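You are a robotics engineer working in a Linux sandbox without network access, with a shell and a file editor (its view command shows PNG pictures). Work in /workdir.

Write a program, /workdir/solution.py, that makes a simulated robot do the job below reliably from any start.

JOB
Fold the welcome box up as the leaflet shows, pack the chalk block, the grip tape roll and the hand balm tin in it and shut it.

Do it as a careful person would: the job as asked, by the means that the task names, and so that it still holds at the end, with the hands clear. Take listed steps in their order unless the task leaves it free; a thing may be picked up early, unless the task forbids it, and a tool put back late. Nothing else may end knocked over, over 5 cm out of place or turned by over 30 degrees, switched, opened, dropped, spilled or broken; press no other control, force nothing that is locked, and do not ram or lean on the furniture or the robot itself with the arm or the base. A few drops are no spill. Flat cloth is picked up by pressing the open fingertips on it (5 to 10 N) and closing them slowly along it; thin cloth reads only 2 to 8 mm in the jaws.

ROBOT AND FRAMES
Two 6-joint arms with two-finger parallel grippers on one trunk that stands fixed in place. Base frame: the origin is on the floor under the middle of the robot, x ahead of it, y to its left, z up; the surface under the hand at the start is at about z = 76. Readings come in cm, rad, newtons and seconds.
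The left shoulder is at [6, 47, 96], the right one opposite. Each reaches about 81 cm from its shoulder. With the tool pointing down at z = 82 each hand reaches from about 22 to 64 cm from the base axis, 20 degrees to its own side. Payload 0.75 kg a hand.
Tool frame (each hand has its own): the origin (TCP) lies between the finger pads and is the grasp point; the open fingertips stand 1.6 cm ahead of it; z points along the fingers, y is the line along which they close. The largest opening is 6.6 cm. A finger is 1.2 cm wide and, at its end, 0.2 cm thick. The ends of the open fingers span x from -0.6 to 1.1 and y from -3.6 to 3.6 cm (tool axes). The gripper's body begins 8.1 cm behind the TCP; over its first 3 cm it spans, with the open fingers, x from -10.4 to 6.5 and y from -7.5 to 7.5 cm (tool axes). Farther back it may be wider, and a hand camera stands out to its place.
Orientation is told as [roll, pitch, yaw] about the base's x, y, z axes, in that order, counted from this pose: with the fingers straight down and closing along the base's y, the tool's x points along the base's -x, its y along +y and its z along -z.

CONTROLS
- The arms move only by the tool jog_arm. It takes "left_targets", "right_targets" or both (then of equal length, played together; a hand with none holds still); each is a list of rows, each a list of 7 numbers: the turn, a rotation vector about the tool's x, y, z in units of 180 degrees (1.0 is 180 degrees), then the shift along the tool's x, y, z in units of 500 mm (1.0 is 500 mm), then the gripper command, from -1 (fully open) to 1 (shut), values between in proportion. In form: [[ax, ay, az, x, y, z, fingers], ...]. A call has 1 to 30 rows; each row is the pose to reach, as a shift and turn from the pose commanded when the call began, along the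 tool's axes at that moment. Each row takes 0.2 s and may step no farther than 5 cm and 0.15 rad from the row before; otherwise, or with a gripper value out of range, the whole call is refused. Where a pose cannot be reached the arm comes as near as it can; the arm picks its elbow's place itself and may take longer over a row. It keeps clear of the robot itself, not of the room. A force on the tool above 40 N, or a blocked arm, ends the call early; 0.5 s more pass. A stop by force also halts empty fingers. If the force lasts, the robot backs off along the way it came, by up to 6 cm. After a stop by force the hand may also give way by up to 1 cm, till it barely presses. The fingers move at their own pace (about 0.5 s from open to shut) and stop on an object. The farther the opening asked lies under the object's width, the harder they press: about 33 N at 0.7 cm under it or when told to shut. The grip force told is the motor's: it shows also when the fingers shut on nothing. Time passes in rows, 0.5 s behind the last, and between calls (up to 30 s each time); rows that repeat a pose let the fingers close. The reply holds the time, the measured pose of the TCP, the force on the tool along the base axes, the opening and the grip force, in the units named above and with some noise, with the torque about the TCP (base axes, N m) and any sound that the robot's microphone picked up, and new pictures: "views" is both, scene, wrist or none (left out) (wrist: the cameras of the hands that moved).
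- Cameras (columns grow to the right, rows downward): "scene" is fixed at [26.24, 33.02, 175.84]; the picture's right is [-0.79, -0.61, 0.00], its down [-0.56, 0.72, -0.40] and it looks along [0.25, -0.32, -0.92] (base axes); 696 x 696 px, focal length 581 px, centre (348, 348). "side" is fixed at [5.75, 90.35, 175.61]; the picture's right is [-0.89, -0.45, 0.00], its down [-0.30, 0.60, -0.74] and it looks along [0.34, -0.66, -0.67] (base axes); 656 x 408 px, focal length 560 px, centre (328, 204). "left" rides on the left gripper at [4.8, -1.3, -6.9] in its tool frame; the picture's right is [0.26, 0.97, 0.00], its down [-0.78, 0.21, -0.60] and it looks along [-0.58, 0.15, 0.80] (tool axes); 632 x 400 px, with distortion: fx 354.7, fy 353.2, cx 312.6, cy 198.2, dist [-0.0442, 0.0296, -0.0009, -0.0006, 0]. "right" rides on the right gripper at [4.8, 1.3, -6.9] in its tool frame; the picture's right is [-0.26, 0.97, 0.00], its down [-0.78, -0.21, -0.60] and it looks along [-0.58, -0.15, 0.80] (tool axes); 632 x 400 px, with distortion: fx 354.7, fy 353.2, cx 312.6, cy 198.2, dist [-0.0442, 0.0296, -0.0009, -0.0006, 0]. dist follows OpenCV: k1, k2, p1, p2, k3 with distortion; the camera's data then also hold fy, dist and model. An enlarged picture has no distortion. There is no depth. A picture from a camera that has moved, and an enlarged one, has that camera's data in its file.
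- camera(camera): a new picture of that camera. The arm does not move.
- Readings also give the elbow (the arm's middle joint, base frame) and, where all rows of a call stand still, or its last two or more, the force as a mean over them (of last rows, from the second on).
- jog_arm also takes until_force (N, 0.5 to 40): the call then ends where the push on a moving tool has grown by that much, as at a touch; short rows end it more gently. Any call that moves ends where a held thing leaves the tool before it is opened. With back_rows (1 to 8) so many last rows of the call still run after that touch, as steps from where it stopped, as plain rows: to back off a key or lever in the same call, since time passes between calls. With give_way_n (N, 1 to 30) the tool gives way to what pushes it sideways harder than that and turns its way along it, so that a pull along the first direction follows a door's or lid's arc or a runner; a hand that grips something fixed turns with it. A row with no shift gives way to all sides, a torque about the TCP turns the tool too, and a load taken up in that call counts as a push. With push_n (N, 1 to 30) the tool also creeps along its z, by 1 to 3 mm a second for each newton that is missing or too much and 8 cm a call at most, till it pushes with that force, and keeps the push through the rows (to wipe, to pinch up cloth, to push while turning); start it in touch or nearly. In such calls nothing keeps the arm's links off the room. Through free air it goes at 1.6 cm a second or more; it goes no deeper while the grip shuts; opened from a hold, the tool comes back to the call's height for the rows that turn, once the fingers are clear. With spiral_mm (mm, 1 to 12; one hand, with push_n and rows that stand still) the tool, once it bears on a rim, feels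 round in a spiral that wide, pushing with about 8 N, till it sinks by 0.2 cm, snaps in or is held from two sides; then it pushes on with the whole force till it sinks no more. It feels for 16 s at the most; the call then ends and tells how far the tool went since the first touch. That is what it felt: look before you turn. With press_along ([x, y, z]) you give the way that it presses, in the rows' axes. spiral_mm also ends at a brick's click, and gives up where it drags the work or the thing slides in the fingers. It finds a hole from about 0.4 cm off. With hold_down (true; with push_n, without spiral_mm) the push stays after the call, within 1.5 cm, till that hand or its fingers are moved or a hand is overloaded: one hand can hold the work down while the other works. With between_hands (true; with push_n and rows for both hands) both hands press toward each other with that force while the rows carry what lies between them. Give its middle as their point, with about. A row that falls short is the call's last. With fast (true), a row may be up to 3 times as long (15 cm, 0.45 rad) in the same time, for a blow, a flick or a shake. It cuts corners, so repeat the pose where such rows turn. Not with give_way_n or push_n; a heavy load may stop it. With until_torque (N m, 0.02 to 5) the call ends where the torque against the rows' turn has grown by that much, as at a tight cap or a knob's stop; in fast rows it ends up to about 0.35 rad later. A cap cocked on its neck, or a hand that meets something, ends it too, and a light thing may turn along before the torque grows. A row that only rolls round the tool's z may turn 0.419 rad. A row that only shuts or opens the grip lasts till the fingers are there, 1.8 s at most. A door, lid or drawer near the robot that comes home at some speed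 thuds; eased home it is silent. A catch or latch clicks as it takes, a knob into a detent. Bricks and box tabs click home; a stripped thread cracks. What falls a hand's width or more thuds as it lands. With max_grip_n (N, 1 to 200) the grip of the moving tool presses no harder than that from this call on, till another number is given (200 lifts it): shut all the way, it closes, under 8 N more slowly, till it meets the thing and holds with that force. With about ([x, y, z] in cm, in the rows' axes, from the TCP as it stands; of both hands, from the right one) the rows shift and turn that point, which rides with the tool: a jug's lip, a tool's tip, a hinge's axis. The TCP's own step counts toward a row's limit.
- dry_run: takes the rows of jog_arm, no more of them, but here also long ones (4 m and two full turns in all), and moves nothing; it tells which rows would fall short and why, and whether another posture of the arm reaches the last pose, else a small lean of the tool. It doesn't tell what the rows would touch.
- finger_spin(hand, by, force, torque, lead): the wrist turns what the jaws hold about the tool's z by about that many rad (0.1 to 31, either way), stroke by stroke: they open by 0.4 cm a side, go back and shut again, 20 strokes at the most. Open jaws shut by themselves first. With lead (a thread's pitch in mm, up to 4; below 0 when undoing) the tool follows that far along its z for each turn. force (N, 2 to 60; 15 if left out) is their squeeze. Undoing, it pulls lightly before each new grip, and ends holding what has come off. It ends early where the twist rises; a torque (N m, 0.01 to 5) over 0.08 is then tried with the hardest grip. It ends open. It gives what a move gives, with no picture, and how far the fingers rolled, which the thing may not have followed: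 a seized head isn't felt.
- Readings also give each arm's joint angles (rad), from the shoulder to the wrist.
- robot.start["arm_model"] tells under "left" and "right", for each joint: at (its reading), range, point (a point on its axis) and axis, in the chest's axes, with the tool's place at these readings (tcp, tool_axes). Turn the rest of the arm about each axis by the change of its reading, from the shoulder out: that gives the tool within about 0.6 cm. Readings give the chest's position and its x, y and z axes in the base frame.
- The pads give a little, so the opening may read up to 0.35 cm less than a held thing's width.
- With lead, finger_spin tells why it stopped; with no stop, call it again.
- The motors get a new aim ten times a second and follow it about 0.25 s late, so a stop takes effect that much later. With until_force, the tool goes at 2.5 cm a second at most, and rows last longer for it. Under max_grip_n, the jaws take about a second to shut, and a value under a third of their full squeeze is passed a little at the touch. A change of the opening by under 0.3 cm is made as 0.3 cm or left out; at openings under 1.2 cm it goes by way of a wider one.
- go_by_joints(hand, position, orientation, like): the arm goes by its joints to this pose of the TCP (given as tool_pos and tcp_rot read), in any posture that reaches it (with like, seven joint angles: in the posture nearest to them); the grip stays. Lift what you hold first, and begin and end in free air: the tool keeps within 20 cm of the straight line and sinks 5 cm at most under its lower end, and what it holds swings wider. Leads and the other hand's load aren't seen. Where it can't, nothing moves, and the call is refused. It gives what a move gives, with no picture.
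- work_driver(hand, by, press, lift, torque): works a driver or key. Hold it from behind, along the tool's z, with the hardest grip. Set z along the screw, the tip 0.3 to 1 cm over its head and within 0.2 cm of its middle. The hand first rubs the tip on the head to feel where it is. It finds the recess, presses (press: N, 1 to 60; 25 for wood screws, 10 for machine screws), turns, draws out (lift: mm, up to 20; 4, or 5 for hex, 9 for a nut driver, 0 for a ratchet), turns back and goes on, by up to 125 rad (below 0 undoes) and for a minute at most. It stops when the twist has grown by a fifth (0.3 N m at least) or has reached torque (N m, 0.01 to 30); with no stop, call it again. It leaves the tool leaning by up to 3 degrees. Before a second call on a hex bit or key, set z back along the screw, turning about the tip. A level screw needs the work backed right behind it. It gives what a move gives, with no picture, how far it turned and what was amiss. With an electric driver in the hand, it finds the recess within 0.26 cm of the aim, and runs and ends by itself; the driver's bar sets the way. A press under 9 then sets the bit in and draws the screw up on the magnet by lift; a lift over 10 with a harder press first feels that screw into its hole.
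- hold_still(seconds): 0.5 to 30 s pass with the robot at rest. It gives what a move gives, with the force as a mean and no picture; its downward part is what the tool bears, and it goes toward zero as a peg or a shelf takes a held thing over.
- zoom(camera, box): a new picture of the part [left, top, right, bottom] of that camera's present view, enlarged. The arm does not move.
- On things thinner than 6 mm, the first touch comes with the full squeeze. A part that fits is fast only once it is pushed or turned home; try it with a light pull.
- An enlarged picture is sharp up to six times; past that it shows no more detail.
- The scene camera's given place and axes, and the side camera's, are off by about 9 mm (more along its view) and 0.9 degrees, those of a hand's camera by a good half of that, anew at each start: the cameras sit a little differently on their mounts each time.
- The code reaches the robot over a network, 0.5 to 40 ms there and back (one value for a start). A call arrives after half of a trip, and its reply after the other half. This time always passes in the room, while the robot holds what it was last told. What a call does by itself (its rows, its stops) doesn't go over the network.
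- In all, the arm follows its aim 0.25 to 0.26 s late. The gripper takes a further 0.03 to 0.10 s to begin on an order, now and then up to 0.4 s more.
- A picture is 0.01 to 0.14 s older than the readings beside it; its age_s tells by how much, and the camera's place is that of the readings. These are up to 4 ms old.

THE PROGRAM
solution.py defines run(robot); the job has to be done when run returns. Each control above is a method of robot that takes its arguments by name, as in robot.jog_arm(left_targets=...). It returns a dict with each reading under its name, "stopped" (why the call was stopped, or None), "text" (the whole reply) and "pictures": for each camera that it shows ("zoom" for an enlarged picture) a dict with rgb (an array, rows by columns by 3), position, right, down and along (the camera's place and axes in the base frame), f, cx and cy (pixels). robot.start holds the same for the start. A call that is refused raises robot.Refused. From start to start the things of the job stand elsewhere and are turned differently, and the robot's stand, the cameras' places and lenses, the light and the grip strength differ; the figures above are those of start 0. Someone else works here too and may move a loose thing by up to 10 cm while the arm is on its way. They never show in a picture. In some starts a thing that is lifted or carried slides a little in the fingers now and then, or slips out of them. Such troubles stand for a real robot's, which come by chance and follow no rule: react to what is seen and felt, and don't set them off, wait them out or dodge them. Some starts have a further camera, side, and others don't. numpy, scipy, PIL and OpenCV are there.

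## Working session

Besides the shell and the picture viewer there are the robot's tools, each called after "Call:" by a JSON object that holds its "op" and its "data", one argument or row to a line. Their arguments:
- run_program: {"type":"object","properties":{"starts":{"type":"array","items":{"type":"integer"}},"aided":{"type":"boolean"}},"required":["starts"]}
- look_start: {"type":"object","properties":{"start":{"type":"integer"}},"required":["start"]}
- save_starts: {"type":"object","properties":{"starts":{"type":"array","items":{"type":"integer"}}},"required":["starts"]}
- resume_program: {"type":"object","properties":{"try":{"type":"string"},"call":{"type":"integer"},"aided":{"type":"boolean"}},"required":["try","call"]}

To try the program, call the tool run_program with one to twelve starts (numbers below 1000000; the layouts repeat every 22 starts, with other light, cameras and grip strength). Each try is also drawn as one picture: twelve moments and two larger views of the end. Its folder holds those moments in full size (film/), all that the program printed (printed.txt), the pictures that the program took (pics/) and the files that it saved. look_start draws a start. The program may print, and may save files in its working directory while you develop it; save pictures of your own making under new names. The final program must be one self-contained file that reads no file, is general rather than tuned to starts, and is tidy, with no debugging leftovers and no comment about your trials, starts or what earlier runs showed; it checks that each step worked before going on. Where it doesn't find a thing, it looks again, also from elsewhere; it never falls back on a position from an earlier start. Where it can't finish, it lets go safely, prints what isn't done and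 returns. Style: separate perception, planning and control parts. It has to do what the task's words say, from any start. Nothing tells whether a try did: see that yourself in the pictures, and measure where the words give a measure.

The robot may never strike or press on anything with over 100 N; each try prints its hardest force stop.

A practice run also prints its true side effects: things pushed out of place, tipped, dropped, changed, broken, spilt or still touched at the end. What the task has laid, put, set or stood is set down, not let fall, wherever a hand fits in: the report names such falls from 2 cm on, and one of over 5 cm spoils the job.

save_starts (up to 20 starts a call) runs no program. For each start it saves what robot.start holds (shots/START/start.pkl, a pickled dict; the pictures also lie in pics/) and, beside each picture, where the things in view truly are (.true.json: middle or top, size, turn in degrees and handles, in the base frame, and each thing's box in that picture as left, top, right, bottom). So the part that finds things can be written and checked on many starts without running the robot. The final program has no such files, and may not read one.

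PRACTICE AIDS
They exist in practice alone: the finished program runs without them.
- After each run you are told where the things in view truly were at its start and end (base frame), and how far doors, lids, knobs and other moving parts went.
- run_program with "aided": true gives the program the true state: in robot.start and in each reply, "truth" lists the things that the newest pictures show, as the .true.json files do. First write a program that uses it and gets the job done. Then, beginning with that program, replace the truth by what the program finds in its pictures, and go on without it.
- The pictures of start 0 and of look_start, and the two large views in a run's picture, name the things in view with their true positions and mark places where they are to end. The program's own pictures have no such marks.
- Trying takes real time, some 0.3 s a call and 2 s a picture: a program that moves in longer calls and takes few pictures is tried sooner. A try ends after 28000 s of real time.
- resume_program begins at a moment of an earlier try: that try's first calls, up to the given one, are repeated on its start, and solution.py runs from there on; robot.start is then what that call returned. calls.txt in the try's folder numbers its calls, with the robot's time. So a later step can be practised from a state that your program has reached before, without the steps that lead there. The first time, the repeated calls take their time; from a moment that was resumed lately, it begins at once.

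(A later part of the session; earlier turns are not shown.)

```bash
cd /workdir && cat a_geo.py c_plan.py
```

```text
"""Fold the welcome box, pack the chalk block, the grip tape roll and the hand balm tin, and shut it."""
import itertools
import math

import cv2
import numpy as np
from scipy.spatial.transform import Rotation

# ----------------------------------------------------------------------------------------------
# Geometry (cm, degrees unless a name says otherwise)
# ----------------------------------------------------------------------------------------------

UP = np.array([0.0, 0.0, 1.0])
TABLE = 76.0
CARD = 0.3


class Trouble(Exception):
    """A step can't be done."""


def sind(a):
    return math.sin(math.radians(a))


def cosd(a):
    return math.cos(math.radians(a))


def atan2d(y, x):
    return math.degrees(math.atan2(y, x))


def wrap(a):
    return (a + 180) % 360 - 180


def norm(v):
    return float(np.linalg.norm(v))


def unit(v):
    return np.asarray(v, float) / norm(v)


def heading(a):
    return np.array([cosd(a), sind(a), 0.0])


def turn(vector):
    return cv2.Rodrigues(np.array(vector, float))[0]


def turn_vector(matrix):
    return Rotation.from_matrix(matrix).as_rotvec()


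def about(axis, degrees):
    return turn(np.asarray(axis, float) * math.radians(degrees))


def axes_from(z, x):
    z = unit(z)
    x = unit(np.asarray(x, float) - z * (z @ x))
    return np.column_stack([x, np.cross(z, x), z])


def within(polygon, points):
    """Which of the points lie inside the polygon."""
    a = np.asarray(polygon, float)
    b = np.roll(a, -1, 0)
    x, y = points[:, :1], points[:, 1:2]
    rise = np.where(b[:, 1] == a[:, 1], 1.0, b[:, 1] - a[:, 1])
    crossed = ((a[:, 1] > y) != (b[:, 1] > y)) & (x < a[:, 0] + (y - a[:, 1]) * (b[:, 0] - a[:, 0]) / rise)
    return crossed.sum(1) % 2 == 1


# ----------------------------------------------------------------------------------------------
# Model of the box: x to its right, y towards the lid, the origin under the middle of the base
# ----------------------------------------------------------------------------------------------

def mirrored(half):
    return half + [(-x, y) for x, y in reversed(half)]


def blank_pattern():
    """name: (parent, middle of its crease, the way outward, outline), as the blank lies flat."""
    panels = {
        'base': (None, None, None, mirrored([(8.65, -7.16), (8.65, 7.16)])),
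        'front': ('base', (0, -7.16), (0, -1), mirrored([(8.8, -7.16), (8.8, -11.47)])),
        'top': ('front', (0, -11.47), (0, -1), mirrored([(8.4, -11.47), (8.4, -12.14)])),
        'inner': ('top', (0, -12.14), (0, -1), mirrored(
            [(8.4, -12.14), (8.1, -16.22), (6.5, -16.22), (6.33, -16.52), (3.2, -16.52), (3.05, -16.22)])),
        'back': ('base', (0, 7.16), (0, 1), mirrored([(8.65, 7.16), (8.65, 11.47)])),
        'lid': ('back', (0, 11.47), (0, 1), mirrored([(8.3, 11.47), (8.3, 24.8)])),
        'flap': ('lid', (0, 24.8), (0, 1), mirrored([(7.73, 24.8), (6.58, 28.26)])),
    }
    right = {
        'side': ('base', (8.65, 0), (1, 0), [(8.65, -6.9), (12.96, -6.9), (12.96, 6.9), (8.65, 6.9)]),
        'front ear': ('side', (10.9, -6.83), (0, -1),
                      [(9.0, -6.83), (9.0, -12.39), (11.77, -12.39), (12.78, -10.4), (12.78, -6.83)]),
        'back ear': ('side', (10.9, 6.83), (0, 1),
                     [(9.0, 6.83), (9.0, 11.85), (11.8, 11.85), (12.78, 9.85), (12.78, 6.83)]),
        'wing': ('lid', (8.22, 19), (1, 0), [(8.22, 24.05), (11.73, 22.75), (11.73, 15.9), (11.02, 14.55),
                                            (10.33, 13.46), (9.66, 12.73), (8.95, 12.23), (8.22, 12.1)]),
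    }
    for side, s in (('left ', -1), ('right ', 1)):
        for name, (parent, (hx, hy), (ox, oy), outline) in right.items():
            parent = side + parent if parent == 'side' else parent
            panels[side + name] = (parent, (s * hx, hy), (s * ox, oy), [(s * x, y) for x, y in outline])
    return panels


PANELS = blank_pattern()
FLAPS = [name for name in PANELS if name != 'base']


def lineage(name):
    """The flaps whose creases carry this panel, itself included."""
    return [] if name == 'base' else lineage(PANELS[name][0]) + [name]


def carried_by(flaps):
    return [name for name in PANELS if set(flaps) & set(lineage(name))]


class Box:
    """Where the blank lies and how far each crease is bent (0 is flat, 90 is done)."""

    def __init__(self, x, y, yaw, angles=None):
        self.origin, self.yaw = np.array([x, y, TABLE]), float(yaw)
        self.axes = about(UP, yaw)
        self.angles = {**dict.fromkeys(FLAPS, 0.0), **(angles or {})}
        self._placings = {'base': (self.axes, self.origin)}

    @property
    def height(self):
        return max(self.on(name, x, y)[2] for name, panel in PANELS.items() for x, y in panel[3]) + CARD / 2

    def bent(self, angles):
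        return Box(*self.origin[:2], self.yaw, {**self.angles, **angles})

    def moved(self, x, y, yaw):
        return Box(x, y, yaw, self.angles)

    def at(self, x, y, z=0.0):
        return self.origin + self.axes @ np.array([x, y, z], float)

    def placing(self, name):
        """The rotation and the shift that take a point of the flat pattern into the base frame."""
        if name not in self._placings:
            parent, crease, outward, _ = PANELS[name]
            axes, shift = self.placing(parent)
            fold = about([outward[1], -outward[0], 0], self.angles[name])
            pivot = np.array([*crease, CARD / 2])
            self._placings[name] = axes @ fold, shift + axes @ (pivot - fold @ pivot)
        return self._placings[name]

    def on(self, name, x, y, z=CARD / 2):
        axes, shift = self.placing(name)
        return shift + axes @ np.array([x, y, z], float)

    def crease(self, name):
        """A flap's crease: its middle, its axis, and the way that the flap points when it is unbent."""
        parent, crease, outward, _ = PANELS[name]
        axes, _ = self.placing(parent)
        return self.on(parent, *crease), axes @ [outward[1], -outward[0], 0], axes @ [*outward, 0]


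# ----------------------------------------------------------------------------------------------
# Model of an arm. A pose is that of the point between the fingertips, where they truly are.
# ----------------------------------------------------------------------------------------------

DOWN = np.diag([-1.0, 1.0, -1.0])
TIP = np.array([0.27, 0.0, 1.6])
OPEN = 6.6


def spin_y(a):
    c, s = math.cos(a), math.sin(a)
    return np.array([[c, 0, s], [0, 1, 0], [-s, 0, c]])


def spin_z(a):
    c, s = math.cos(a), math.sin(a)
    return np.array([[c, -s, 0], [s, c, 0], [0, 0, 1]])


def picture_pose(picture):
    left, _, right = np.linalg.svd(np.column_stack([picture['right'], picture['down'], picture['along']]))
    return np.array(picture['position'], float), left @ right


class ArmModel:
    """Kinematics of one arm, with the errors of its joint zeros, of its foot and of its camera mount."""

    UPPER, KINK, FORE, HAND = math.hypot(30, 6), math.atan2(6, 30), 30.0, 20.0
    STIFFNESS = np.array([77.0, 130.0, 300.0, 50.0, 60.0, 40.0])  # N m / rad
    WORK = np.array([42.0, 10.0, TABLE])

    def __init__(self, hand, start):
        given = start['arm_model'][hand]
        self.hand, self.side = hand, -1 if hand == 'left' else 1
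        self.shoulder = np.array([6.0, -47.0 * self.side, 96.0])
        self.range = np.delete(np.array(given['range'], float), 2, 0)
        self.error = np.zeros(18)
        tcp, axes = self.read_pose(start)
        place, view = picture_pose(start['pictures'][hand])
        self.mount = axes.T @ (place - tcp), axes.T @ view

    def read_pose(self, reply):
        axes = Rotation.from_euler('xyz', reply[self.hand + '_tcp_rot']).as_matrix() @ DOWN
        return np.array(reply[self.hand + '_tool_pos'], float), axes

    def read_joints(self, reply):
        told = np.delete(np.array(reply[self.hand + '_joint angles'], float), 2)
        finer = self.nominal_joints(*self.read_pose(reply), near=told)
        return finer if finer is not None and np.abs(finer - told).max() < 0.01 else told

    def picture_joints(self, picture, reply):
        """The joints at the moment of a picture, which was taken at about these readings."""
        place, view = picture_pose(picture)
        axes, near = view @ self.mount[1].T, self.read_joints(reply)
        finer = self.nominal_joints(place - axes @ self.mount[0], axes, near)
        return near if finer is None else finer

    def nominal(self, q):
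        swing = spin_z(self.side * q[0])
        fore = swing @ spin_y(q[1] + q[2])
        axes = fore @ spin_z(self.side * q[3]) @ spin_y(q[4]) @ spin_z(self.side * q[5])
        elbow = self.shoulder + self.UPPER * (swing @ spin_y(q[1] + self.KINK))[:, 2]
        return elbow + self.FORE * fore[:, 2] + self.HAND * axes[:, 2], axes

    def nominal_joints(self, tcp, axes, near=None):
        wrist = tcp - self.HAND * axes[:, 2] - self.shoulder
        bend = (wrist @ wrist - self.UPPER ** 2 - self.FORE ** 2) / (2 * self.UPPER * self.FORE)
        if abs(bend) > 1:
            return None
        swing, elbow = math.atan2(wrist[1], wrist[0]), math.acos(bend)
        lift = (math.atan2(math.hypot(*wrist[:2]), wrist[2])
                - math.atan2(self.FORE * math.sin(elbow), self.UPPER + self.FORE * math.cos(elbow)))
        m = (spin_z(swing) @ spin_y(lift + elbow)).T @ axes
        q = np.array([self.side * swing, lift - self.KINK, elbow + self.KINK, self.side * math.atan2(m[1, 2], m[0, 2]),
                      math.acos(np.clip(m[2, 2], -1, 1)), self.side * math.atan2(m[2, 1], -m[2, 0])])
        return q if near is None else near + (q - near + np.pi) % (2 * np.pi) - np.pi

    def tool(self, q, error=None):
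        error = self.error if error is None else error
        tcp, axes = self.nominal(q + error[:6])
        foot = turn(error[9:12])
        return foot @ (tcp - self.WORK) + self.WORK + error[6:9], foot @ axes

    def tip(self, q):
        tcp, axes = self.tool(q)
        return tcp + axes @ TIP, axes

    def camera(self, q, error):
        tcp, axes = self.tool(q, error)
        return tcp + axes @ (self.mount[0] + error[12:15]), axes @ self.mount[1] @ turn(error[15:18])

    def joints(self, tip, axes, near=None):
        """The readings at which the fingertips truly have this pose, or None."""
        foot = turn(self.error[9:12]).T
        tcp = foot @ (tip - axes @ TIP - self.WORK - self.error[6:9]) + self.WORK
        q = self.nominal_joints(tcp, foot @ axes, None if near is None else near + self.error[:6])
        return None if q is None else q - self.error[:6]

    def margin(self, q):
        """How far the nearest joint is from its end, or the elbow from straight (rad)."""
        if q is None:
            return -1.0
        return min((q - self.range[:, 0]).min(), (self.range[:, 1] - q).min(), q[2] - self.KINK - 0.2, q[4] - 0.1)

    def slack(self, q):
        """How far each joint sags under the arm's weight, and the half width of its dead band (rad)."""
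        along = self.nominal(q)[1][:, 2] @ heading(math.degrees(self.side * q[0]))
        fore = math.sin(q[1] + q[2]) + 0.35 * along
        upper = 0.55 * math.sin(q[1] + self.KINK) + 0.45 * fore
        return (np.array([0, 0.0018 - 0.0348 * upper, -0.0038 - 0.0022 * fore, 0, 0, 0]),
                np.array([0.0026, 0.0064 + 0.0175 * upper, 0.0089 - 0.0013 * fore, 0.0031, 0.0041, 0.0028]))

    def jacobian(self, q):
        """The fingertips' shift (cm) for each joint's turn (rad)."""
        def tip(joints):
            tcp, axes = self.nominal(joints)
            return tcp + axes @ TIP
        return np.column_stack([(tip(q + step) - tip(q)) / 1e-4 for step in 1e-4 * np.eye(6)])

    def wind_up(self, q, force):
        """How far the joints' aims have to lead for the fingertips to push with this force (N)."""
        return self.jacobian(q).T @ force / 100 / self.STIFFNESS if np.any(force) else np.zeros(6)


# ----------------------------------------------------------------------------------------------
# Planning
# ----------------------------------------------------------------------------------------------

class Step:
    """A pose of the fingertips, with the opening asked for and the force that they are to push with."""

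    def __init__(self, tip, axes, opening=None, force=(0.0, 0.0, 0.0)):
        self.tip, self.axes, self.opening, self.force = np.array(tip, float), axes, opening, np.array(force, float)

    def shifted(self, shift, opening=None):
        return Step(self.tip + shift, self.axes, self.opening if opening is None else opening)

    def turned(self, pivot, axis, degrees):
        rotation = about(axis, degrees)
        return Step(pivot + rotation @ (self.tip - pivot), rotation @ self.axes, self.opening, self.force)

    def using(self, opening=None, force=None):
        return Step(self.tip, self.axes, self.opening if opening is None else opening,
                    self.force if force is None else force)


def ease(model, steps):
    """How far the arm stays from its limits (rad) along the steps; below 0 where it can't follow them."""
    least, q = np.inf, None
    for step in steps:
        q = model.joints(step.tip, step.axes, q)
        least = min(least, model.margin(q))
        if least < 0:
            break
    return least


def easiest(model, plans):
    """Of choices, each with its steps, the first that leaves the arm room to spare, or else the most room."""
    merits = {choice: min(ease(model, steps), 0.3) for choice, steps in plans.items()}
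    best = max(merits, key=merits.get)
    if merits[best] < 0:
        raise Trouble('the %s arm cannot reach' % model.hand)
    return best


def view_from(model, target, twist, distance, lean=0.0, roll=0.0, lowest=TABLE + 9):
    """A pose from which the hand's camera sees the target past its fingers; twist 0 looks away from the shoulder."""
    outward = unit((target - model.shoulder) * [1, 1, 0])
    axes = about(UP, atan2d(outward[1], outward[0]) + twist) @ about([1, 0, 0], roll) @ about([0, 1, 0], lean) @ DOWN
    sight = axes @ model.mount[1] @ unit([0.0, -0.15, 1.0])
    tip = target - distance * sight + axes @ (TIP - model.mount[0])
    tip = np.maximum(tip, [30, -np.inf, max(lowest, TABLE + 9)])
    for _ in range(40):
        if ease(model, [Step(tip, axes)]) > 0.1:
            return Step(tip, axes, OPEN)
        tip = tip - unit((tip - model.shoulder) * [1, 1, 0])
    return None


def slide_route(clutter, box, goal, shoulder):
    """Places of the box on a way to about the goal, on which it keeps off the clutter as well as it can."""
    def apart(point):
        return np.square(TableMap.PLACES - point[:2]).sum(2)

    yaws = box.yaw + wrap(goal.yaw - box.yaw) * np.clip(np.linspace(-0.2, 1.1, 16), 0, 1)
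    costs, too_far = [1e4 * apart(box.origin)], 20 * np.maximum(np.sqrt(apart(shoulder)) - 53, 0) ** 2
    for yaw in yaws:
        shape = cv2.blur(TableMap.stamp(box.moved(0, 0, yaw)).astype('f4'), (7, 7))
        reached = costs[-1]
        for axis in (0, 1):
            reached = np.min([np.roll(reached, step, axis) + 0.5 * step ** 2 for step in range(-8, 9)], 0)
        costs.append(reached + too_far + 0.5 * cv2.filter2D(clutter, -1, shape, borderType=cv2.BORDER_REPLICATE))
    route, pull = [goal], 40.0
    for cost, yaw in zip(costs[::-1], yaws[::-1]):
        cell = np.unravel_index((cost + pull * apart(route[-1].origin)).argmin(), cost.shape)
        route.append(box.moved(*TableMap.PLACES[cell], yaw))
        pull = 0.5 / TableMap.CELL ** 2
    return route[:0:-1]


class Jaws:
    """Poses of jaws that close across a crease; the hand faces either way along it and may lean that way."""

    def __init__(self, box, name, facing, lean=0.0, along=0.0):
        pivot, self.axis, self.out = box.crease(name)
        self.pivot, self.rise = pivot + along * self.axis, np.cross(self.axis, self.out)
        self.facing, self.lean = facing, lean

    def towards(self, angle):
        """The way that the flap points when it is bent by this angle."""
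        return self.out * cosd(angle) + self.rise * sind(angle)

    def middle(self, out, up, angle, opening, force=(0, 0, 0)):
        """The jaws, parallel to a flap at this angle, with the middle between the tips here."""
        tip = self.pivot + out * self.out + up * self.rise + 0.57 * abs(sind(self.lean)) * self.towards(angle)
        axes = axes_from(-self.towards(angle), self.facing * self.axis) @ about([0, 1, 0], self.lean)
        return Step(tip, axes, opening, force)

    def inner(self, out, up, angle, gap, opening=None, force=(0, 0, 0)):
        """The same with the inner fingertip here and the outer one a gap away."""
        step = self.middle(out, up, angle, gap if opening is None else opening, force)
        step.tip += gap / 2 * self.towards(angle - 90)
        return step


LEVEL = 90 - atan2d(CARD, OPEN)
STEEPEST, FIRM, LIGHT = 43.0, 15.0, 8.0


class Flap:
    """A flap seen along its crease."""

    def __init__(self, name, width):
        self.name, self.width = name, width

    def point(self, angle, radius=None, outside=0.0):
        """How far out from the crease and up a point of the flap is: its edge, unless a radius is given."""
        along = heading(angle)[:2]
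        return (self.width if radius is None else radius) * along + outside * np.array([along[1], -along[0]])


SHAPES = {name: Flap(name, width) for name, width in (
    ('left side', 4.31), ('right side', 4.31), ('left wing', 3.51), ('right wing', 3.51), ('flap', 3.46), ('top', 4.75),
    ('front', 4.46))}


def pinch(jaws, flap, start, overhang=0.0, top=57.0):
    """The jaws squeeze a flat flap between its edge and the card behind the crease, and roll over the inner tip.
    Returns the steps down to the card, and the steps of the stroke by the flap's angle."""
    out, deep = flap.point(start)
    behind, low = OPEN - 0.15 - out - overhang, CARD / 2
    push, inner, stroke = -FIRM * (UP + 0.25 * jaws.out), -behind - 0.45, {}
    for angle in np.arange(start, top + 1, 3.0):
        out, up = flap.point(angle) + (behind, 0)
        gap = math.sqrt(out ** 2 + up ** 2 - deep ** 2)
        roll = atan2d(up, out) - atan2d(deep, gap)
        stroke[angle] = jaws.inner(inner - 0.01 * (angle - start), low + 0.2 * sind(roll), LEVEL + 0.3 + roll, gap, force=push)
    return [jaws.inner(inner + 0.8, low + 1.5, LEVEL - 1.5, OPEN), jaws.inner(inner + 0.7, low + 0.2, LEVEL - 1.5, OPEN),
            jaws.inner(inner, low + 0.17, LEVEL - 1.5, OPEN), jaws.inner(inner, low, LEVEL - 0.5, OPEN, force=push / 2),
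            jaws.inner(inner, low, LEVEL, OPEN, force=push)], stroke


def sweep(jaws, flap, start, top):
    """The inner tip stays on the card behind the crease while the outer finger bends a raised flap on.
    Returns the steps down to the card, and the steps of the stroke by the flap's angle."""
    def face(angle, radius=None):
        return flap.point(angle, radius, CARD / 2) - (0, CARD / 2)

    def rolled(angle, deep):
        """The roll at which the outer tip reaches so far past the flap's edge."""
        out, up = face(angle) + (anchor, 0)
        on_edge = atan2d(up, out) - math.degrees(math.asin(min(deep / math.hypot(out, up), 1)))
        if on_edge + 90 < angle or math.hypot(out, up) < deep:
            return atan2d(up - deep * sind(angle), out - deep * cosd(angle))
        return on_edge

    out, up = face(start)
    deep, stroke = min(0.62 * flap.width, up), {}
    anchor = min(math.sqrt((OPEN - 0.45) ** 2 + deep ** 2 - up ** 2) - out, flap.width + 0.3)
    for angle in np.linspace(start, min(top, 146), math.ceil((min(top, 146) - start) / 4) + 1):
        out, up = face(angle) + (anchor, 0)
        rolling = rolled(angle, deep)
        roll = min(max(rolling, min(angle - 68, rolled(angle, 0.42 * flap.width))), STEEPEST)
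        gap = room = out * cosd(roll) + up * sind(roll)
        if roll + 90 < angle:
            gap = (out * sind(angle) - up * cosd(angle)) / sind(angle - roll)
        if gap < 1.3 or room < 0.25 or (rolling > STEEPEST and angle - roll < 62):
            break
        wedged = np.clip((70 - angle + roll) / 30, 0, 1)
        press = FIRM - 3 * (1 - wedged)
        stroke[angle] = jaws.inner(-anchor, CARD / 2 + 0.2 * sind(roll), 90 + roll, gap, gap - 0.5 * wedged, -press * UP)
        if len(stroke) == 1:
            down = jaws.inner(-anchor, CARD / 2, 90 + roll, OPEN, force=-press * UP)
        reached, outer = angle, gap * heading(roll)[:2] - (anchor, 0)
    if 137 < reached < top - 10:
        radius = min((outer - face(reached, 0)) @ heading(reached)[:2], flap.width - 0.8)
        for angle in np.linspace(reached, top, math.ceil((top - reached) / 3) + 1)[1:]:
            share = min((angle - reached) / 15, 1)
            inner = np.array([-anchor - share * (flap.width + 1.2 - anchor), 0.1 + 0.6 * share])
            across = face(angle, radius) - inner
            stroke[angle] = jaws.inner(inner[0], inner[1] + CARD / 2, 90 + atan2d(across[1], across[0]), norm(across),
                                       force=-min(20 / radius, FIRM) * UP)
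    return [down.shifted(-5.5 * down.axes[:, 2]), down.shifted(0.3 * UP), down], stroke


def holding_up(jaws, start):
    """The inner tip stays on the base, leaning back out of the inner wall's way, while the outer finger stands the
    front wall up. Returns the steps down to the card, and those of the stroke."""
    def corner(angle):
        return SHAPES['front'].point(angle, None, CARD / 2) - (0, CARD / 2)

    anchor, steps = OPEN - 0.3 - corner(start)[0], []
    for angle, roll in np.linspace((start, 0), (86, 40), 12):
        gap = (corner(angle) + (anchor, 0)) @ heading(roll)[:2]
        steps.append(jaws.inner(-anchor, CARD / 2 + 0.2 * sind(roll), 90 + roll, gap, gap - 0.3 * (roll < 20), -13 * UP))
    down = jaws.inner(-anchor, CARD / 2 + 0.1, 92, OPEN)
    return [down.shifted(5.5 * UP), down.shifted(0.3 * UP), down.using(force=-13 * UP)], steps


def prodding(point, push, axes, force=0.0):
    """The shut fingertips touch a point of a surface, with whichever corner leads in the way of the push."""
    return Step(point - push * (np.abs(push @ axes)[:2] @ (0.58, 0.2)), axes, 0, force * push)


def rolled_wall(box, angle, front=90):
    """The box with its front wall upright and the inner wall turned so far over."""
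    return box.bent({'front': front, 'top': min(angle, 90), 'inner': max(angle - 90, 0)})


def pressing_over(box, tilt, lean):
    """Shut fingertips press the inner wall down near its edge: level, which lets the ears slip back under it, and
    on over them."""
    axes = box.axes @ about([1, 0, 0], tilt) @ about([0, 1, 0], -lean) @ about(UP, 90) @ DOWN
    steps = []
    for angle, force in ((62, 0), (80, 1), (94, 1.5), (84, 0), (94, 1.5), (84, 0), (94, 1.5), (107, 4)):
        wall = rolled_wall(box, angle, 85)
        steps.append(prodding(wall.on('inner', -5.0, -15.75, 0), wall.placing('inner')[0][:, 2], axes, force))
    return steps


def squeezing(box, jaws):
    """The inner fingertip takes the inner wall on down while the outer finger closes in on the front wall.
    Returns the steps down to the wall, and those of the stroke."""
    steps = []
    for angle, clear, force in ((110, 0.5, 0), (118, 0.3, 2), (127, 0.2, 3), (135, 0.15, 3), (142, 0.1, 3), (149, 0.1, 3),
                                (156, 0.1, 3), (162, 0.1, 2)):
        tip = rolled_wall(box, angle, 88).on('inner', 0, -15.35, 0) - jaws.pivot
        steps.append(jaws.inner(tip @ jaws.out, tip[2], 90, 0.25 + clear - tip @ jaws.out, force=-force * UP))
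    return [steps[0].shifted(4 * UP, steps[0].opening + 1), steps[0].shifted(0.5 * UP)], steps


def towing(route, name, facing):
    """The jaws shut on an upright wall and take the box along the route."""
    held = [Jaws(box, name, facing).middle(0, 1.2, 90, 0) for box in route]
    around = Jaws(route[0], name, facing).middle(2.15 * cosd(route[0].angles[name]), 1.4, 90, 5.0)
    return [around.shifted(5 * UP), around], held, [held[-1].using(3.0), held[-1].shifted(5 * UP, 3.0)]


def ear_sweep(box, name, facing, start, top):
    """One tip stays on the base beside the side wall while the other finger carries an ear round towards it.
    Returns the steps down to the card, and the steps of the stroke by the ear's angle."""
    pivot, axis, out = box.crease(name)
    hinge = pivot + 1.9 * axis * np.sign(axis[2])
    inward = unit(np.cross(axis, out) * [1, 1, 0])
    anchor, lean, half_width = np.array([-4.2, 2.1]), 6.0, 1.2

    def pose(finger, force):
        way = unit(finger - anchor)
        across, gap = way[0] * out + way[1] * inward, norm(finger - anchor) + 4.1 * sind(lean)
        closing = across * cosd(lean) + UP * sind(lean)
        tip = (hinge + anchor[0] * out + anchor[1] * inward) * [1, 1, 0] + (TABLE + CARD) * UP + gap / 2 * closing
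        return Step(tip, axes_from(across * sind(lean) - UP * cosd(lean), facing * np.cross(UP, across)), gap, force)

    def finger_at(angle, clear):
        along, normal = np.array([cosd(angle), sind(angle)]), np.array([sind(angle), -cosd(angle)])
        for radius in np.arange(3.4, 0.5, -0.05):
            finger = radius * along
            for _ in range(3):
                finger = radius * along + (CARD / 2 + clear + half_width * abs(unit(finger - anchor) @ along)) * normal
            if norm(finger - anchor) < OPEN - 0.45:
                break
        return finger

    down = pose(finger_at(start, 0.6), (0, 0, 0))
    stroke = {angle: pose(finger_at(angle, 0), -LIGHT * UP) for angle in np.linspace(start, top, math.ceil((top - start) / 5) + 1)}
    stroke = {angle: step for angle, step in stroke.items() if step.opening > 1.3}
    return [down.shifted(-5.5 * down.axes[:, 2]), down.shifted(0.3 * UP), down.using(force=-LIGHT * UP)], stroke
```

```bash
cd /workdir && cat d_hand.py e_job.py dev.py e.py
```

```text
# ----------------------------------------------------------------------------------------------
# Control: moving one arm
# ----------------------------------------------------------------------------------------------

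class Hand:
    """Moves the fingertips along steps, leading each joint by its sag, its dead band and its load."""

    def __init__(self, robot, name):
        self.robot, self.name, self.reply = robot, name, robot.start
        self.model = ArmModel(name, robot.start)
        self.q = self.model.read_joints(self.reply)
        self.aim, self.band, self.force, self.opening = None, np.zeros(6), np.zeros(3), OPEN
        self.jarred = False

    @property
    def gap(self):
        return self.reply[self.name + '_grip_width']

    @property
    def squeeze(self):
        return self.reply[self.name + '_gripper_force']

    @property
    def meant(self):
        return Step(*self.model.tip(self.q), self.opening, self.force)

    @property
    def actual(self):
        return Step(*self.model.tip(self.model.read_joints(self.reply)), self.opening)

    @property
    def lag(self):
        return self.actual.tip - self.meant.tip

    def adopt(self, aim):
        """The robot now aims at this pose, and is where its readings say."""
        self.aim, self.q, self.force = aim, self.model.read_joints(self.reply), np.zeros(3)
        sag, band = self.model.slack(self.q)
        aimed = self.model.nominal_joints(*aim, near=self.q)
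        self.band = np.zeros(6) if aimed is None else np.clip((aimed - self.q - sag) / band, -1, 1)

    def place_by_joints(self, tcp, axes):
        """Goes to a pose as the readings tell it, which also settles where the robot aims."""
        orientation = Rotation.from_matrix(axes @ DOWN).as_euler('xyz')
        self.reply = self.robot.go_by_joints(hand=self.name, position=tcp.tolist(), orientation=orientation.tolist())
        self.adopt((tcp, axes))
        self.jarred = False

    def rows(self, steps, pace):
        """For each row: the pose to aim at, the opening, and the joints, dead bands and force that go with it."""
        model, rows = self.model, []
        last, q, band, force = self.meant, self.q, self.band, self.force
        for step in steps:
            twist = turn_vector(last.axes.T @ step.axes)
            count = math.ceil(max(norm(step.tip - last.tip) / pace, norm(twist) / min(0.11, 0.02 + pace / 10),
                                  norm(step.force - last.force) / 6, 1e-3))
            opening = last.opening if step.opening is None else step.opening
            for share in np.arange(1, count + 1) / count:
                new = model.joints(last.tip + share * (step.tip - last.tip), last.axes @ turn(share * twist), q)
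                if new is None:
                    raise Trouble('the %s arm cannot reach' % self.name)
                push = last.force + share * (step.force - last.force)
                sag, width = model.slack(new)
                lead = model.wind_up(new, push)
                swung = np.clip(band + (new - q + 0.1 * (lead - model.wind_up(new, force))) / 4e-4, -1, 1)
                if np.abs((swung - band) * width).max() > 0.012:
                    aim = q + model.slack(q)[0] + width * swung + model.wind_up(q, force)
                    rows.append((model.nominal(aim), rows[-1][1] if rows else self.opening, q, swung, force))
                q, band, force = new, swung, push
                rows.append((model.nominal(q + sag + width * band + lead), opening, q, band, force))
            last = step.using(opening)
        return rows

    def follow(self, steps, pace=1.0, wait=0, **options):
        """Plays the steps, about so many cm a row, then waits so many rows; tells whether nothing stopped them."""
        rows = self.rows(steps, pace)
        rows += rows[-1:] * wait
        for first in range(0, len(rows), 30):
            batch, (tcp, axes) = rows[first:first + 30], self.aim
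            targets = [[*(turn_vector(axes.T @ to_axes) / np.pi).tolist(), *((to - tcp) @ axes / 50).tolist(),
                        float(np.clip(1 - 2 * opening / OPEN, -1, 1))] for (to, to_axes), opening, *_ in batch]
            self.reply = self.robot.jog_arm(**{self.name + '_targets': targets}, views='none', **options)
            self.aim, self.opening, self.q, self.band, self.force = batch[-1]
            if 'out of reach' in self.reply['text']:
                self.place_by_joints(*self.model.read_pose(self.reply))
                raise Trouble('the %s arm cannot reach' % self.name)
            if self.reply['stopped']:
                self.opening = self.opening if self.squeeze > 10 else self.gap
                q = self.model.read_joints(self.reply)
                self.adopt(self.model.nominal(q + self.model.slack(q)[0] * ('held thing' in self.reply['stopped'])))
                self.jarred = True
                return False
        return True

    def grip(self, opening, wait=3, **options):
        return self.follow([self.meant.using(opening)], wait=wait, **options)

    def let_go(self, opening, distance=6.0):
        """Eases off, opens, and draws the fingers out along their length, even if a stop comes between."""
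        here = self.actual
        eased = here.shifted((0.2 + abs(here.axes[2, 1]) * (opening - self.gap) / 2) * UP)
        for _ in range(4):
            if self.follow([eased, eased.using(opening)], wait=1) and self.follow(
                    [eased.shifted(-distance * here.axes[:, 2], opening)], pace=1.5):
                return
        raise Trouble('the %s hand is stuck' % self.name)

    def way_to(self, goal, height):
        """Steps up to a height, across with the wrist turning the way that its joints allow, and down to the goal."""
        start = self.meant.using(force=np.zeros(3))
        end = self.model.joints(goal.tip, goal.axes)
        if end is None:
            raise Trouble('the %s arm cannot reach' % self.name)
        first, last = start.tip + UP * max(height - start.tip[2], 0), goal.tip + UP * max(height - goal.tip[2], 0)
        steps = [Step(first, start.axes)]
        count = math.ceil(max(np.abs(end - self.q).max() / 0.3, norm(last - first) / 10, 1))
        for share in np.arange(1, count + 1) / count:
            tip, axes = self.model.tip(self.q + share * (end - self.q))
            tip[2] = first[2] + share * (last[2] - first[2])
            steps.append(Step(tip, axes, goal.opening))
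        for step in steps:
            for _ in range(20):
                if ease(self.model, [step]) < 0:
                    step.tip -= 0.5 * unit((step.tip - self.model.shoulder) * [1, 1, 0])
        return steps + [goal]

    def travel(self, goal, height=TABLE + 9, **options):
        if self.jarred:
            self.follow(self.way_to(goal, height)[:1], pace=2.0, wait=1)
            self.place_by_joints(*self.aim)
        return self.follow(self.way_to(goal, height), pace=3.5, **options)


# ----------------------------------------------------------------------------------------------
# Control: the job
# ----------------------------------------------------------------------------------------------

class Job:
    def __init__(self, robot):
        self.robot = robot
        self.left, self.right = Hand(robot, 'left'), Hand(robot, 'right')
        self.tracker = self.clutter = None

    @property
    def box(self):
        return self.tracker.box

    def park(self, *hands):
        for hand in hands:
            side = hand.model.side
            hand.place_by_joints(np.array([25.0, -72 * side, 106]), about(UP, -45 * side) @ DOWN)

    def view(self, camera, reply=None):
        return self.tracker.view_of(camera, self.robot.camera(camera=camera)['pictures'][camera], reply)

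    def look(self, hand, pose=None):
        """Takes a picture with a hand's camera, from a pose if one is given; tells whether the box was made out."""
        if pose is not None:
            hand.travel(pose, max(self.box.height + 3, TABLE + 9), wait=1)
        return self.tracker.observe(self.view(hand.name, hand.reply))

    def inspect(self, target):
        """Looks at a point of the box, from ever other places, until the box is made out."""
        hand = self.left
        poses = [view_from(hand.model, target, twist, 26, 10, lowest=self.box.height + 3) for twist in (0, -80, 80, -40, 40)]
        if not any(self.look(hand, pose) for pose in poses if pose):
            raise Trouble('the box is not made out')

    def survey(self):
        self.park(self.left, self.right)
        self.tracker = Tracker({'left': self.left.model, 'right': self.right.model}, Box(45, 20, 0))
        view = self.view('scene')
        self.tracker.expect(TableMap(view, view.given).find(self.box, np.arange(-180, 180, 4.0)))
        self.tracker.observe(view)
        self.clutter = TableMap(view, self.tracker.pose_of(view)).clutter(self.box)

    def calibrate(self, hand, target, views):
        for twist, lean, roll in views:
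            pose = view_from(hand.model, target, twist, 24, lean, roll, self.box.height + 3)
            if pose:
                self.look(hand, pose)

    def tow(self, name, goal):
        hand = self.left
        route = [self.box] + slide_route(self.clutter, self.box, goal, hand.model.shoulder)
        plans = {facing: towing(route, name, facing) for facing in (1, -1)}
        setting, held, leaving = plans[easiest(hand.model, {facing: plan[1] for facing, plan in plans.items()})]
        hand.travel(setting[0], self.box.height + 2)
        hand.follow(setting[1:], pace=1.5)
        hand.follow(held[:1], wait=3, max_grip_n=20)
        hand.follow(held[1:], pace=1.5)
        hand.follow(leaving[:1], wait=2)
        hand.follow(leaving[1:], pace=2)
        self.tracker.expect(route[-1], 1.5, stirred=2.0)
        self.inspect(self.box.at(0, 3))

    def jaws_for(self, flap):
        """The jaws, facing and leaning the way in which the arm folds a flap most easily."""
        stances = [Jaws(self.box, flap.name, facing, lean) for lean in (0, -12, 12, -24, 24) for facing in (1, -1)]
        return easiest(self.left.model, {jaws: sweep(jaws, flap, 26, 138)[1].values() for jaws in stances})

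    def stroke(self, setting, stroke, pinching=False, dwell=0):
        """Sets a tip down, bends a flap, and comes back as far as the flap springs back."""
        hand, steps = self.left, list(stroke.values())
        hand.travel(setting[0], self.box.height + 2)
        if pinching:
            whole = (hand.follow(setting[1:], pace=0.4, wait=1) and hand.grip(0, wait=5, max_grip_n=8)
                     and hand.follow([step.using(0) for step in steps]))
        else:
            whole = (hand.follow(setting[1:2], pace=1.5) and hand.follow(setting[2:] + steps[:1], pace=0.5, wait=2, max_grip_n=8)
                     and hand.follow([step for angle, step in stroke.items() if angle < 100] or steps[:1], pace=0.5)
                     and hand.follow([step for angle, step in stroke.items() if angle >= 100] or steps[-1:], pace=0.5, wait=1,
                                     max_grip_n=20))
        self.note('bent to %.0f' % max(stroke))
        if whole:
            if dwell:
                self.robot.hold_still(seconds=dwell); self.note('dwelt')
            back = [step.using(force=step.force / 3) for angle, step in stroke.items() if angle > 0.55 * max(stroke) - 12]
            hand.follow(back[::-2])
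        hand.let_go(min(hand.gap + 0.8, OPEN))

    def fold_flap(self, name, least, top, dwell=8):
        flap = SHAPES[name]
        for _ in range(9):
            rest = self.box.angles[name]
            if rest >= least:
                return
            jaws = self.jaws_for(flap)
            if rest < 8:
                overhang = max(4.75 * cosd(self.box.angles['top']), 0) if name == 'front' else 0.0
                self.stroke(*pinch(jaws, flap, max(rest, 0), overhang), pinching=True)
            else:
                self.stroke(*sweep(jaws, flap, rest, top), dwell=dwell)
            self.tracker.expect(self.box, 1.0, [((name,), 0, 110)] + [(('top',), 55, 105)] * (name == 'front'), 1.0)
            self.inspect(jaws.pivot - 3 * jaws.out)
        raise Trouble('the %s does not stay up' % name)

    def roll_over(self):
        left, right, box = self.left, self.right, self.box
        jaws = Jaws(box, 'front', 1, 20, -4.5)
        setting, holding = holding_up(jaws, box.angles['front'])
        plans = {(roll, lean): pressing_over(box, roll, lean) for roll in range(10, 45, 5) for lean in (25, 32)}
        choice = easiest(right.model, plans); pressing = plans[choice]; print(choice, ease(right.model, pressing))
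        around, squeeze = squeezing(box, jaws)
        right.travel(pressing[0].shifted(-9 * pressing[0].axes[:, 2]), TABLE + 18)
        left.travel(setting[0], box.height + 2)
        left.follow(setting[1:2], pace=1.5)
        left.follow(setting[2:] + holding[:1], pace=0.5, wait=2, max_grip_n=8)
        left.follow(holding, pace=0.5, wait=1)
        self.note('held')
        for step in pressing:
            right.follow([step], pace=0.5, wait=1)
            self.note('pressing')
        if right.lag[2] > 1.2:
            raise Trouble('jam')
        left.let_go(OPEN, 5)
        self.note('let go')
        left.follow(around[:1], pace=1.5)
        left.follow(around[1:], wait=1, max_grip_n=200)
        for step in squeeze[:4]:
            left.follow([step], pace=0.4, wait=1)
            self.note('squeezing')
        right.follow([pressing[-1].shifted(-12 * pressing[-1].axes[:, 2])], pace=1.5)
        for step in squeeze[4:]:
            left.follow([step], pace=0.4, wait=1)
            self.note('squeezing')
        left.grip(0, wait=4)
        self.note('squeezed')
        left.let_go(2.5)
        self.note('left')

    def fold_ear(self, name, least):
        hand = self.left
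        for _ in range(3):
            plans = {facing: ear_sweep(self.box, name, facing, self.box.angles[name], 145) for facing in (1, -1)}
            self.stroke(*plans[easiest(hand.model, {facing: plan[1].values() for facing, plan in plans.items()})])
            self.tracker.expect(self.box, 1.0, [((name,), 0, 110)], 2.0)
            self.inspect(self.box.crease(name)[0])
            if self.box.angles[name] >= least:
                return
        raise Trouble('the %s does not stay in' % name)

    def note(self, what):
        pass

# ---------------- development harness ----------------
import pickle, base64, zlib
np.set_printoptions(precision=2, suppress=True, linewidth=200)
TRUE = {'left side': 'left side', 'right side': 'right side', 'front wall': 'front', 'wall top': 'top', 'inner wall': 'inner',
        'back wall': 'back', 'lid': 'lid', 'lid flap': 'flap', 'left lid wing': 'left wing', 'right lid wing': 'right wing'}
SHORT = {n: (''.join(w[0] for w in n.split()) if ' ' in n else n) for n in FLAPS}
import builtins
LOG = open('log.txt', 'w')
def print(*a, **k): builtins.print(*a, file=LOG, flush=True, **k)
class Spy:
    def __init__(s, robot, n=0):
        s.t = 0; s.gaps = {}; s.r, s.start, s.Refused, s.n, s.last, s.log = robot, robot.start, robot.Refused, n, robot.start, []
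    def __getattr__(s, k):
        f = getattr(s.r, k)
        def call(**kw):
            r = s.last = f(**kw); s.n += 1; s.t = r.get('t', s.t)
            if 'left_grip_width' in r: s.gaps = {a: b for a, b in r.items() if a not in ('pictures', 'truth', 'text')}
            for l in r['text'].split('\n'):
                if not l.startswith(('t:', 'left_', 'right_', 'chest', 'left joints allow', 'right joints allow', 'stops so far')) and l.strip() and k not in ('camera', 'zoom'): print('  >>', s.n, l[:220])
            return r
        return call
def true_angles(r):
    return {TRUE.get(t['name'][12:], t['name'][12:]): t['now'] for t in r.get('truth', []) if 'now' in t and t['name'].startswith('welcome')}
def fmt(a): return ' '.join('%s=%.0f' % (SHORT[k], v) for k, v in a.items() if abs(v) > 1.5)
KEEP = [True]
_observe = Tracker.observe
def observe(self, view):
    self.drawing = None; camera = view.camera
    if KEEP[0]: pickle.dump((self.state, self.cover, self.strayed, self.loose, SPY.last, {h: m.__dict__ for h, m in self.models.items()}, SPY.gaps), open('o%03d.pkl' % SPY.n, 'wb'))
    ok = _observe(self, view); im = view.rgb[:, :, ::-1].copy(); r = SPY.last
    if self.drawing:
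        for u, s, m in zip(*self.drawing[:3]):
            if s: cv2.circle(im, (int(u[0] + .5), int(u[1] + .5)), 1, (0, 255, 0) if m else (0, 0, 255), -1)
    cv2.imwrite('k%03d.jpg' % SPY.n, im)
    tb = [t for t in r.get('truth', []) if t['name'] == 'welcome box']
    print('%d t%.0f see %s %s %s' % (SPY.n, SPY.t, camera, 'ok' if ok else 'FAIL', np.sum(list(self.support.values()), 0)), self.state[self.POSE].round(1),
          ' '.join('%s=%.0f%s' % (SHORT[k], v, '?' if self.doubt(k) > 3 else '') for k, v in self.box.angles.items() if abs(v) > 1.5),
          *(['| true', tb[0]['centre'][:2], tb[0]['yaw'], 'tilt%s' % tb[0]['tilt'] if tb[0]['tilt'] else ''] if tb else []), fmt(true_angles(r)))
    return ok
Tracker.observe = observe
_follow = Hand.follow
VERBOSE = [True]
def follow(self, steps, pace=1.0, wait=0, **o):
    ok = _follow(self, steps, pace, wait, **o); r = self.reply
    SPY.log.append((self.name, self.q, self.band, self.force, self.aim, self.model.read_joints(r), r[self.name + '_wrist_force'], r[self.name + '_moment']))
    if VERBOSE[0] and pace < 3: print('   %d %s lag' % (SPY.n, self.name[0]), self.lag, 'F', r[self.name + '_wrist_force'], 'w', self.gap, 'gf', self.squeeze)
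    return ok
Hand.follow = follow
def note(self, what, cam='left'):
    r = SPY.camera(camera=cam); cv2.imwrite('k%03d.jpg' % SPY.n, r['pictures'][cam]['rgb'][:, :, ::-1].copy())
    tb = [t for t in r.get('truth', []) if t['name'] == 'welcome box']
    print('%d note %s' % (SPY.n, what), *([tb[0]['centre'], tb[0]['yaw'], tb[0]['tilt']] if tb else []), fmt(true_angles(r)))
Job.note = note
def overview(job, what='', rad=20):
    c = SPY.start['pictures']['scene'] if 'scene' in SPY.start.get('pictures', {}) else job.scene0
    X = job.box.at(0, 2, 3); P = picture_pose(c); l = (X - P[0]) @ P[1]; u = l[:2] / l[2] * c['f'] + c['cx']; k = c['f'] * rad / norm(X - c['position'])
    r = SPY.zoom(camera='scene', box=[int(max(0, u[0] - k)), int(max(0, u[1] - k)), int(min(696, u[0] + k)), int(min(696, u[1] + k))])
    cv2.imwrite('k%03d.jpg' % SPY.n, r['pictures']['zoom']['rgb'][:, :, ::-1].copy())
    print('%d over %s' % (SPY.n, what), fmt(true_angles(r)))
def save(job, tag):
    keep = [(o, o.robot) for o in (job, job.left, job.right)]
    for o, _ in keep: o.robot = None
    reps = job.left.reply, job.right.reply
    for h in (job.left, job.right): h.reply = {k: v for k, v in h.reply.items() if k not in ('pictures', 'truth')}
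    job.tracker.drawing = None
    def plain(o): return {k: v for k, v in o.__dict__.items() if k not in ('model', 'models', 'left', 'right', 'tracker', 'robot')}
    pickle.dump([plain(o) for o in (job, job.left, job.right, job.left.model, job.right.model, job.tracker)], open('s%03d.pkl' % SPY.n, 'wb'))
    for o, r in keep: o.robot = r
    job.left.reply, job.right.reply = reps
    if tag: print('== SAVED', SPY.n, tag)
def begin(robot):
    global SPY
    SPY = Spy(robot, globals().get('RESUME_AT', 0))
    if 'RESUME' not in globals():
        job = Job(SPY); job.scene0 = {k: v for k, v in robot.start['pictures']['scene'].items() if k != 'rgb'}; return job
    objs = [c.__new__(c) for c in (Job, Hand, Hand, ArmModel, ArmModel, Tracker)]
    for o, d in zip(objs, pickle.loads(zlib.decompress(base64.b64decode(RESUME)))): o.__dict__.update(d)
    job, l, r, lm, rm, tr = objs
    job.left, job.right, job.tracker, l.model, r.model, tr.models = l, r, tr, lm, rm, {'left': lm, 'right': rm}
    job.robot = l.robot = r.robot = SPY
    for h in (l, r): h.__dict__.setdefault('jarred', False)
    return job
def run(robot):
    job = begin(robot)
    try: trial(job)
    except Exception:
        import traceback; print(traceback.format_exc()[-900:])
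    finally: pickle.dump(SPY.log, open('log.pkl', 'wb'))
def probe(job, jaws, n, tag=''):
    hand = job.left; a, m = hand.actual, hand.meant
    r = SPY.camera(camera='left'); cv2.imwrite('k%03d.jpg' % SPY.n, r['pictures']['left']['rgb'][:, :, ::-1].copy())
    t = [t for t in r['truth'] if t['name'] == 'welcome box']; c = np.array(t[0]['centre']) if t else np.zeros(3)
    if not hasattr(jaws, 'c0'): jaws.c0 = c
    y = a.axes[:, 1] * np.sign(a.axes[:, 1] @ jaws.out); A = a.tip - y * hand.gap / 2 - jaws.pivot; B = a.tip + y * hand.gap / 2 - jaws.pivot
    print('  %d %s A %.2f %.2f B %.2f %.2f tl %.1f w %.2f/%.2f gf %.1f Fz %.0f box %.1f' % (SPY.n, tag, A @ jaws.out, A[2] + .15, B @ jaws.out, B[2] + .15,
          np.degrees(turn_vector(a.axes @ m.axes.T) @ jaws.axis), hand.gap, hand.opening, hand.squeeze, hand.reply['left_wrist_force'][2], (c - jaws.c0) @ jaws.out), fmt({k: v for k, v in true_angles(r).items() if k in n}))

def truth_box(job):
    """the true box in the estimate's frame (dev only)"""
    ang, tb = {}, None
    for cam in ('scene', 'left'):
        r = SPY.camera(camera=cam); ang.update(true_angles(r))
        tb = next((t for t in r.get('truth', []) if t['name'] == 'welcome box'), tb)
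    return Box(tb['centre'][0] + 0.8, tb['centre'][1], tb['yaw'], {**job.box.angles, **ang})
def resync(job):
    for h in (job.left, job.right):
        h.reply = SPY.start; h.opening = OPEN; h.place_by_joints(*h.model.read_pose(SPY.start))
    job.tracker.expect(truth_box(job), 0.5, stirred=1.0); job.inspect(job.box.at(0, -3))
_inspect = Job.inspect
def inspect(self, *a, **k):
    _inspect(self, *a, **k); save(self, None)
Job.inspect = inspect
def trial(job):
    job.tracker.loose = []
    left, right, box = job.left, job.right, job.box
    jaws = Jaws(box, 'front', 1, 20, -2.3)
    setting, holding = holding_up(jaws, box.angles['front'])
    plans = {(tilt, lean): pressing_over(box, tilt, lean) for tilt in range(10, 50, 5) for lean in (25, 32)}
    c = easiest(right.model, plans); pressing = plans[c]; print(c, ease(right.model, pressing))
    right.travel(pressing[0].shifted(-9 * pressing[0].axes[:, 2], 0), TABLE + 18)
    left.travel(setting[0], box.height + 2)
    left.follow(setting[1:2], pace=1.5)
    left.follow(setting[2:] + holding[:1], pace=0.5, wait=2, max_grip_n=8)
    left.follow(holding, pace=0.5, wait=1); job.note('held')
    right.follow(pressing, pace=0.3, wait=1); job.note('pressing')
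    left.let_go(OPEN, 5); job.note('let go')
    around, squeeze = squeezing(box, Jaws(box, 'front', 1, 20, -2.3))
    left.travel(around[0], TABLE + 7)
    left.follow(around[1:] + squeeze[:2], pace=0.4, wait=1, max_grip_n=200); job.note('on it')
    right.follow([pressing[-1].shifted(-12 * pressing[-1].axes[:, 2])], pace=1.5)
    for step in squeeze[2:]:
        left.follow([step], pace=0.3, wait=1); job.note('down')
    left.grip(0, wait=6); job.note('squeezed')
    SPY.hold_still(seconds=3); job.note('held')
    left.grip(1.6); job.note('eased')
    left.let_go(3.0); job.note('left')
    save(job, 'x'); overview(job)
```

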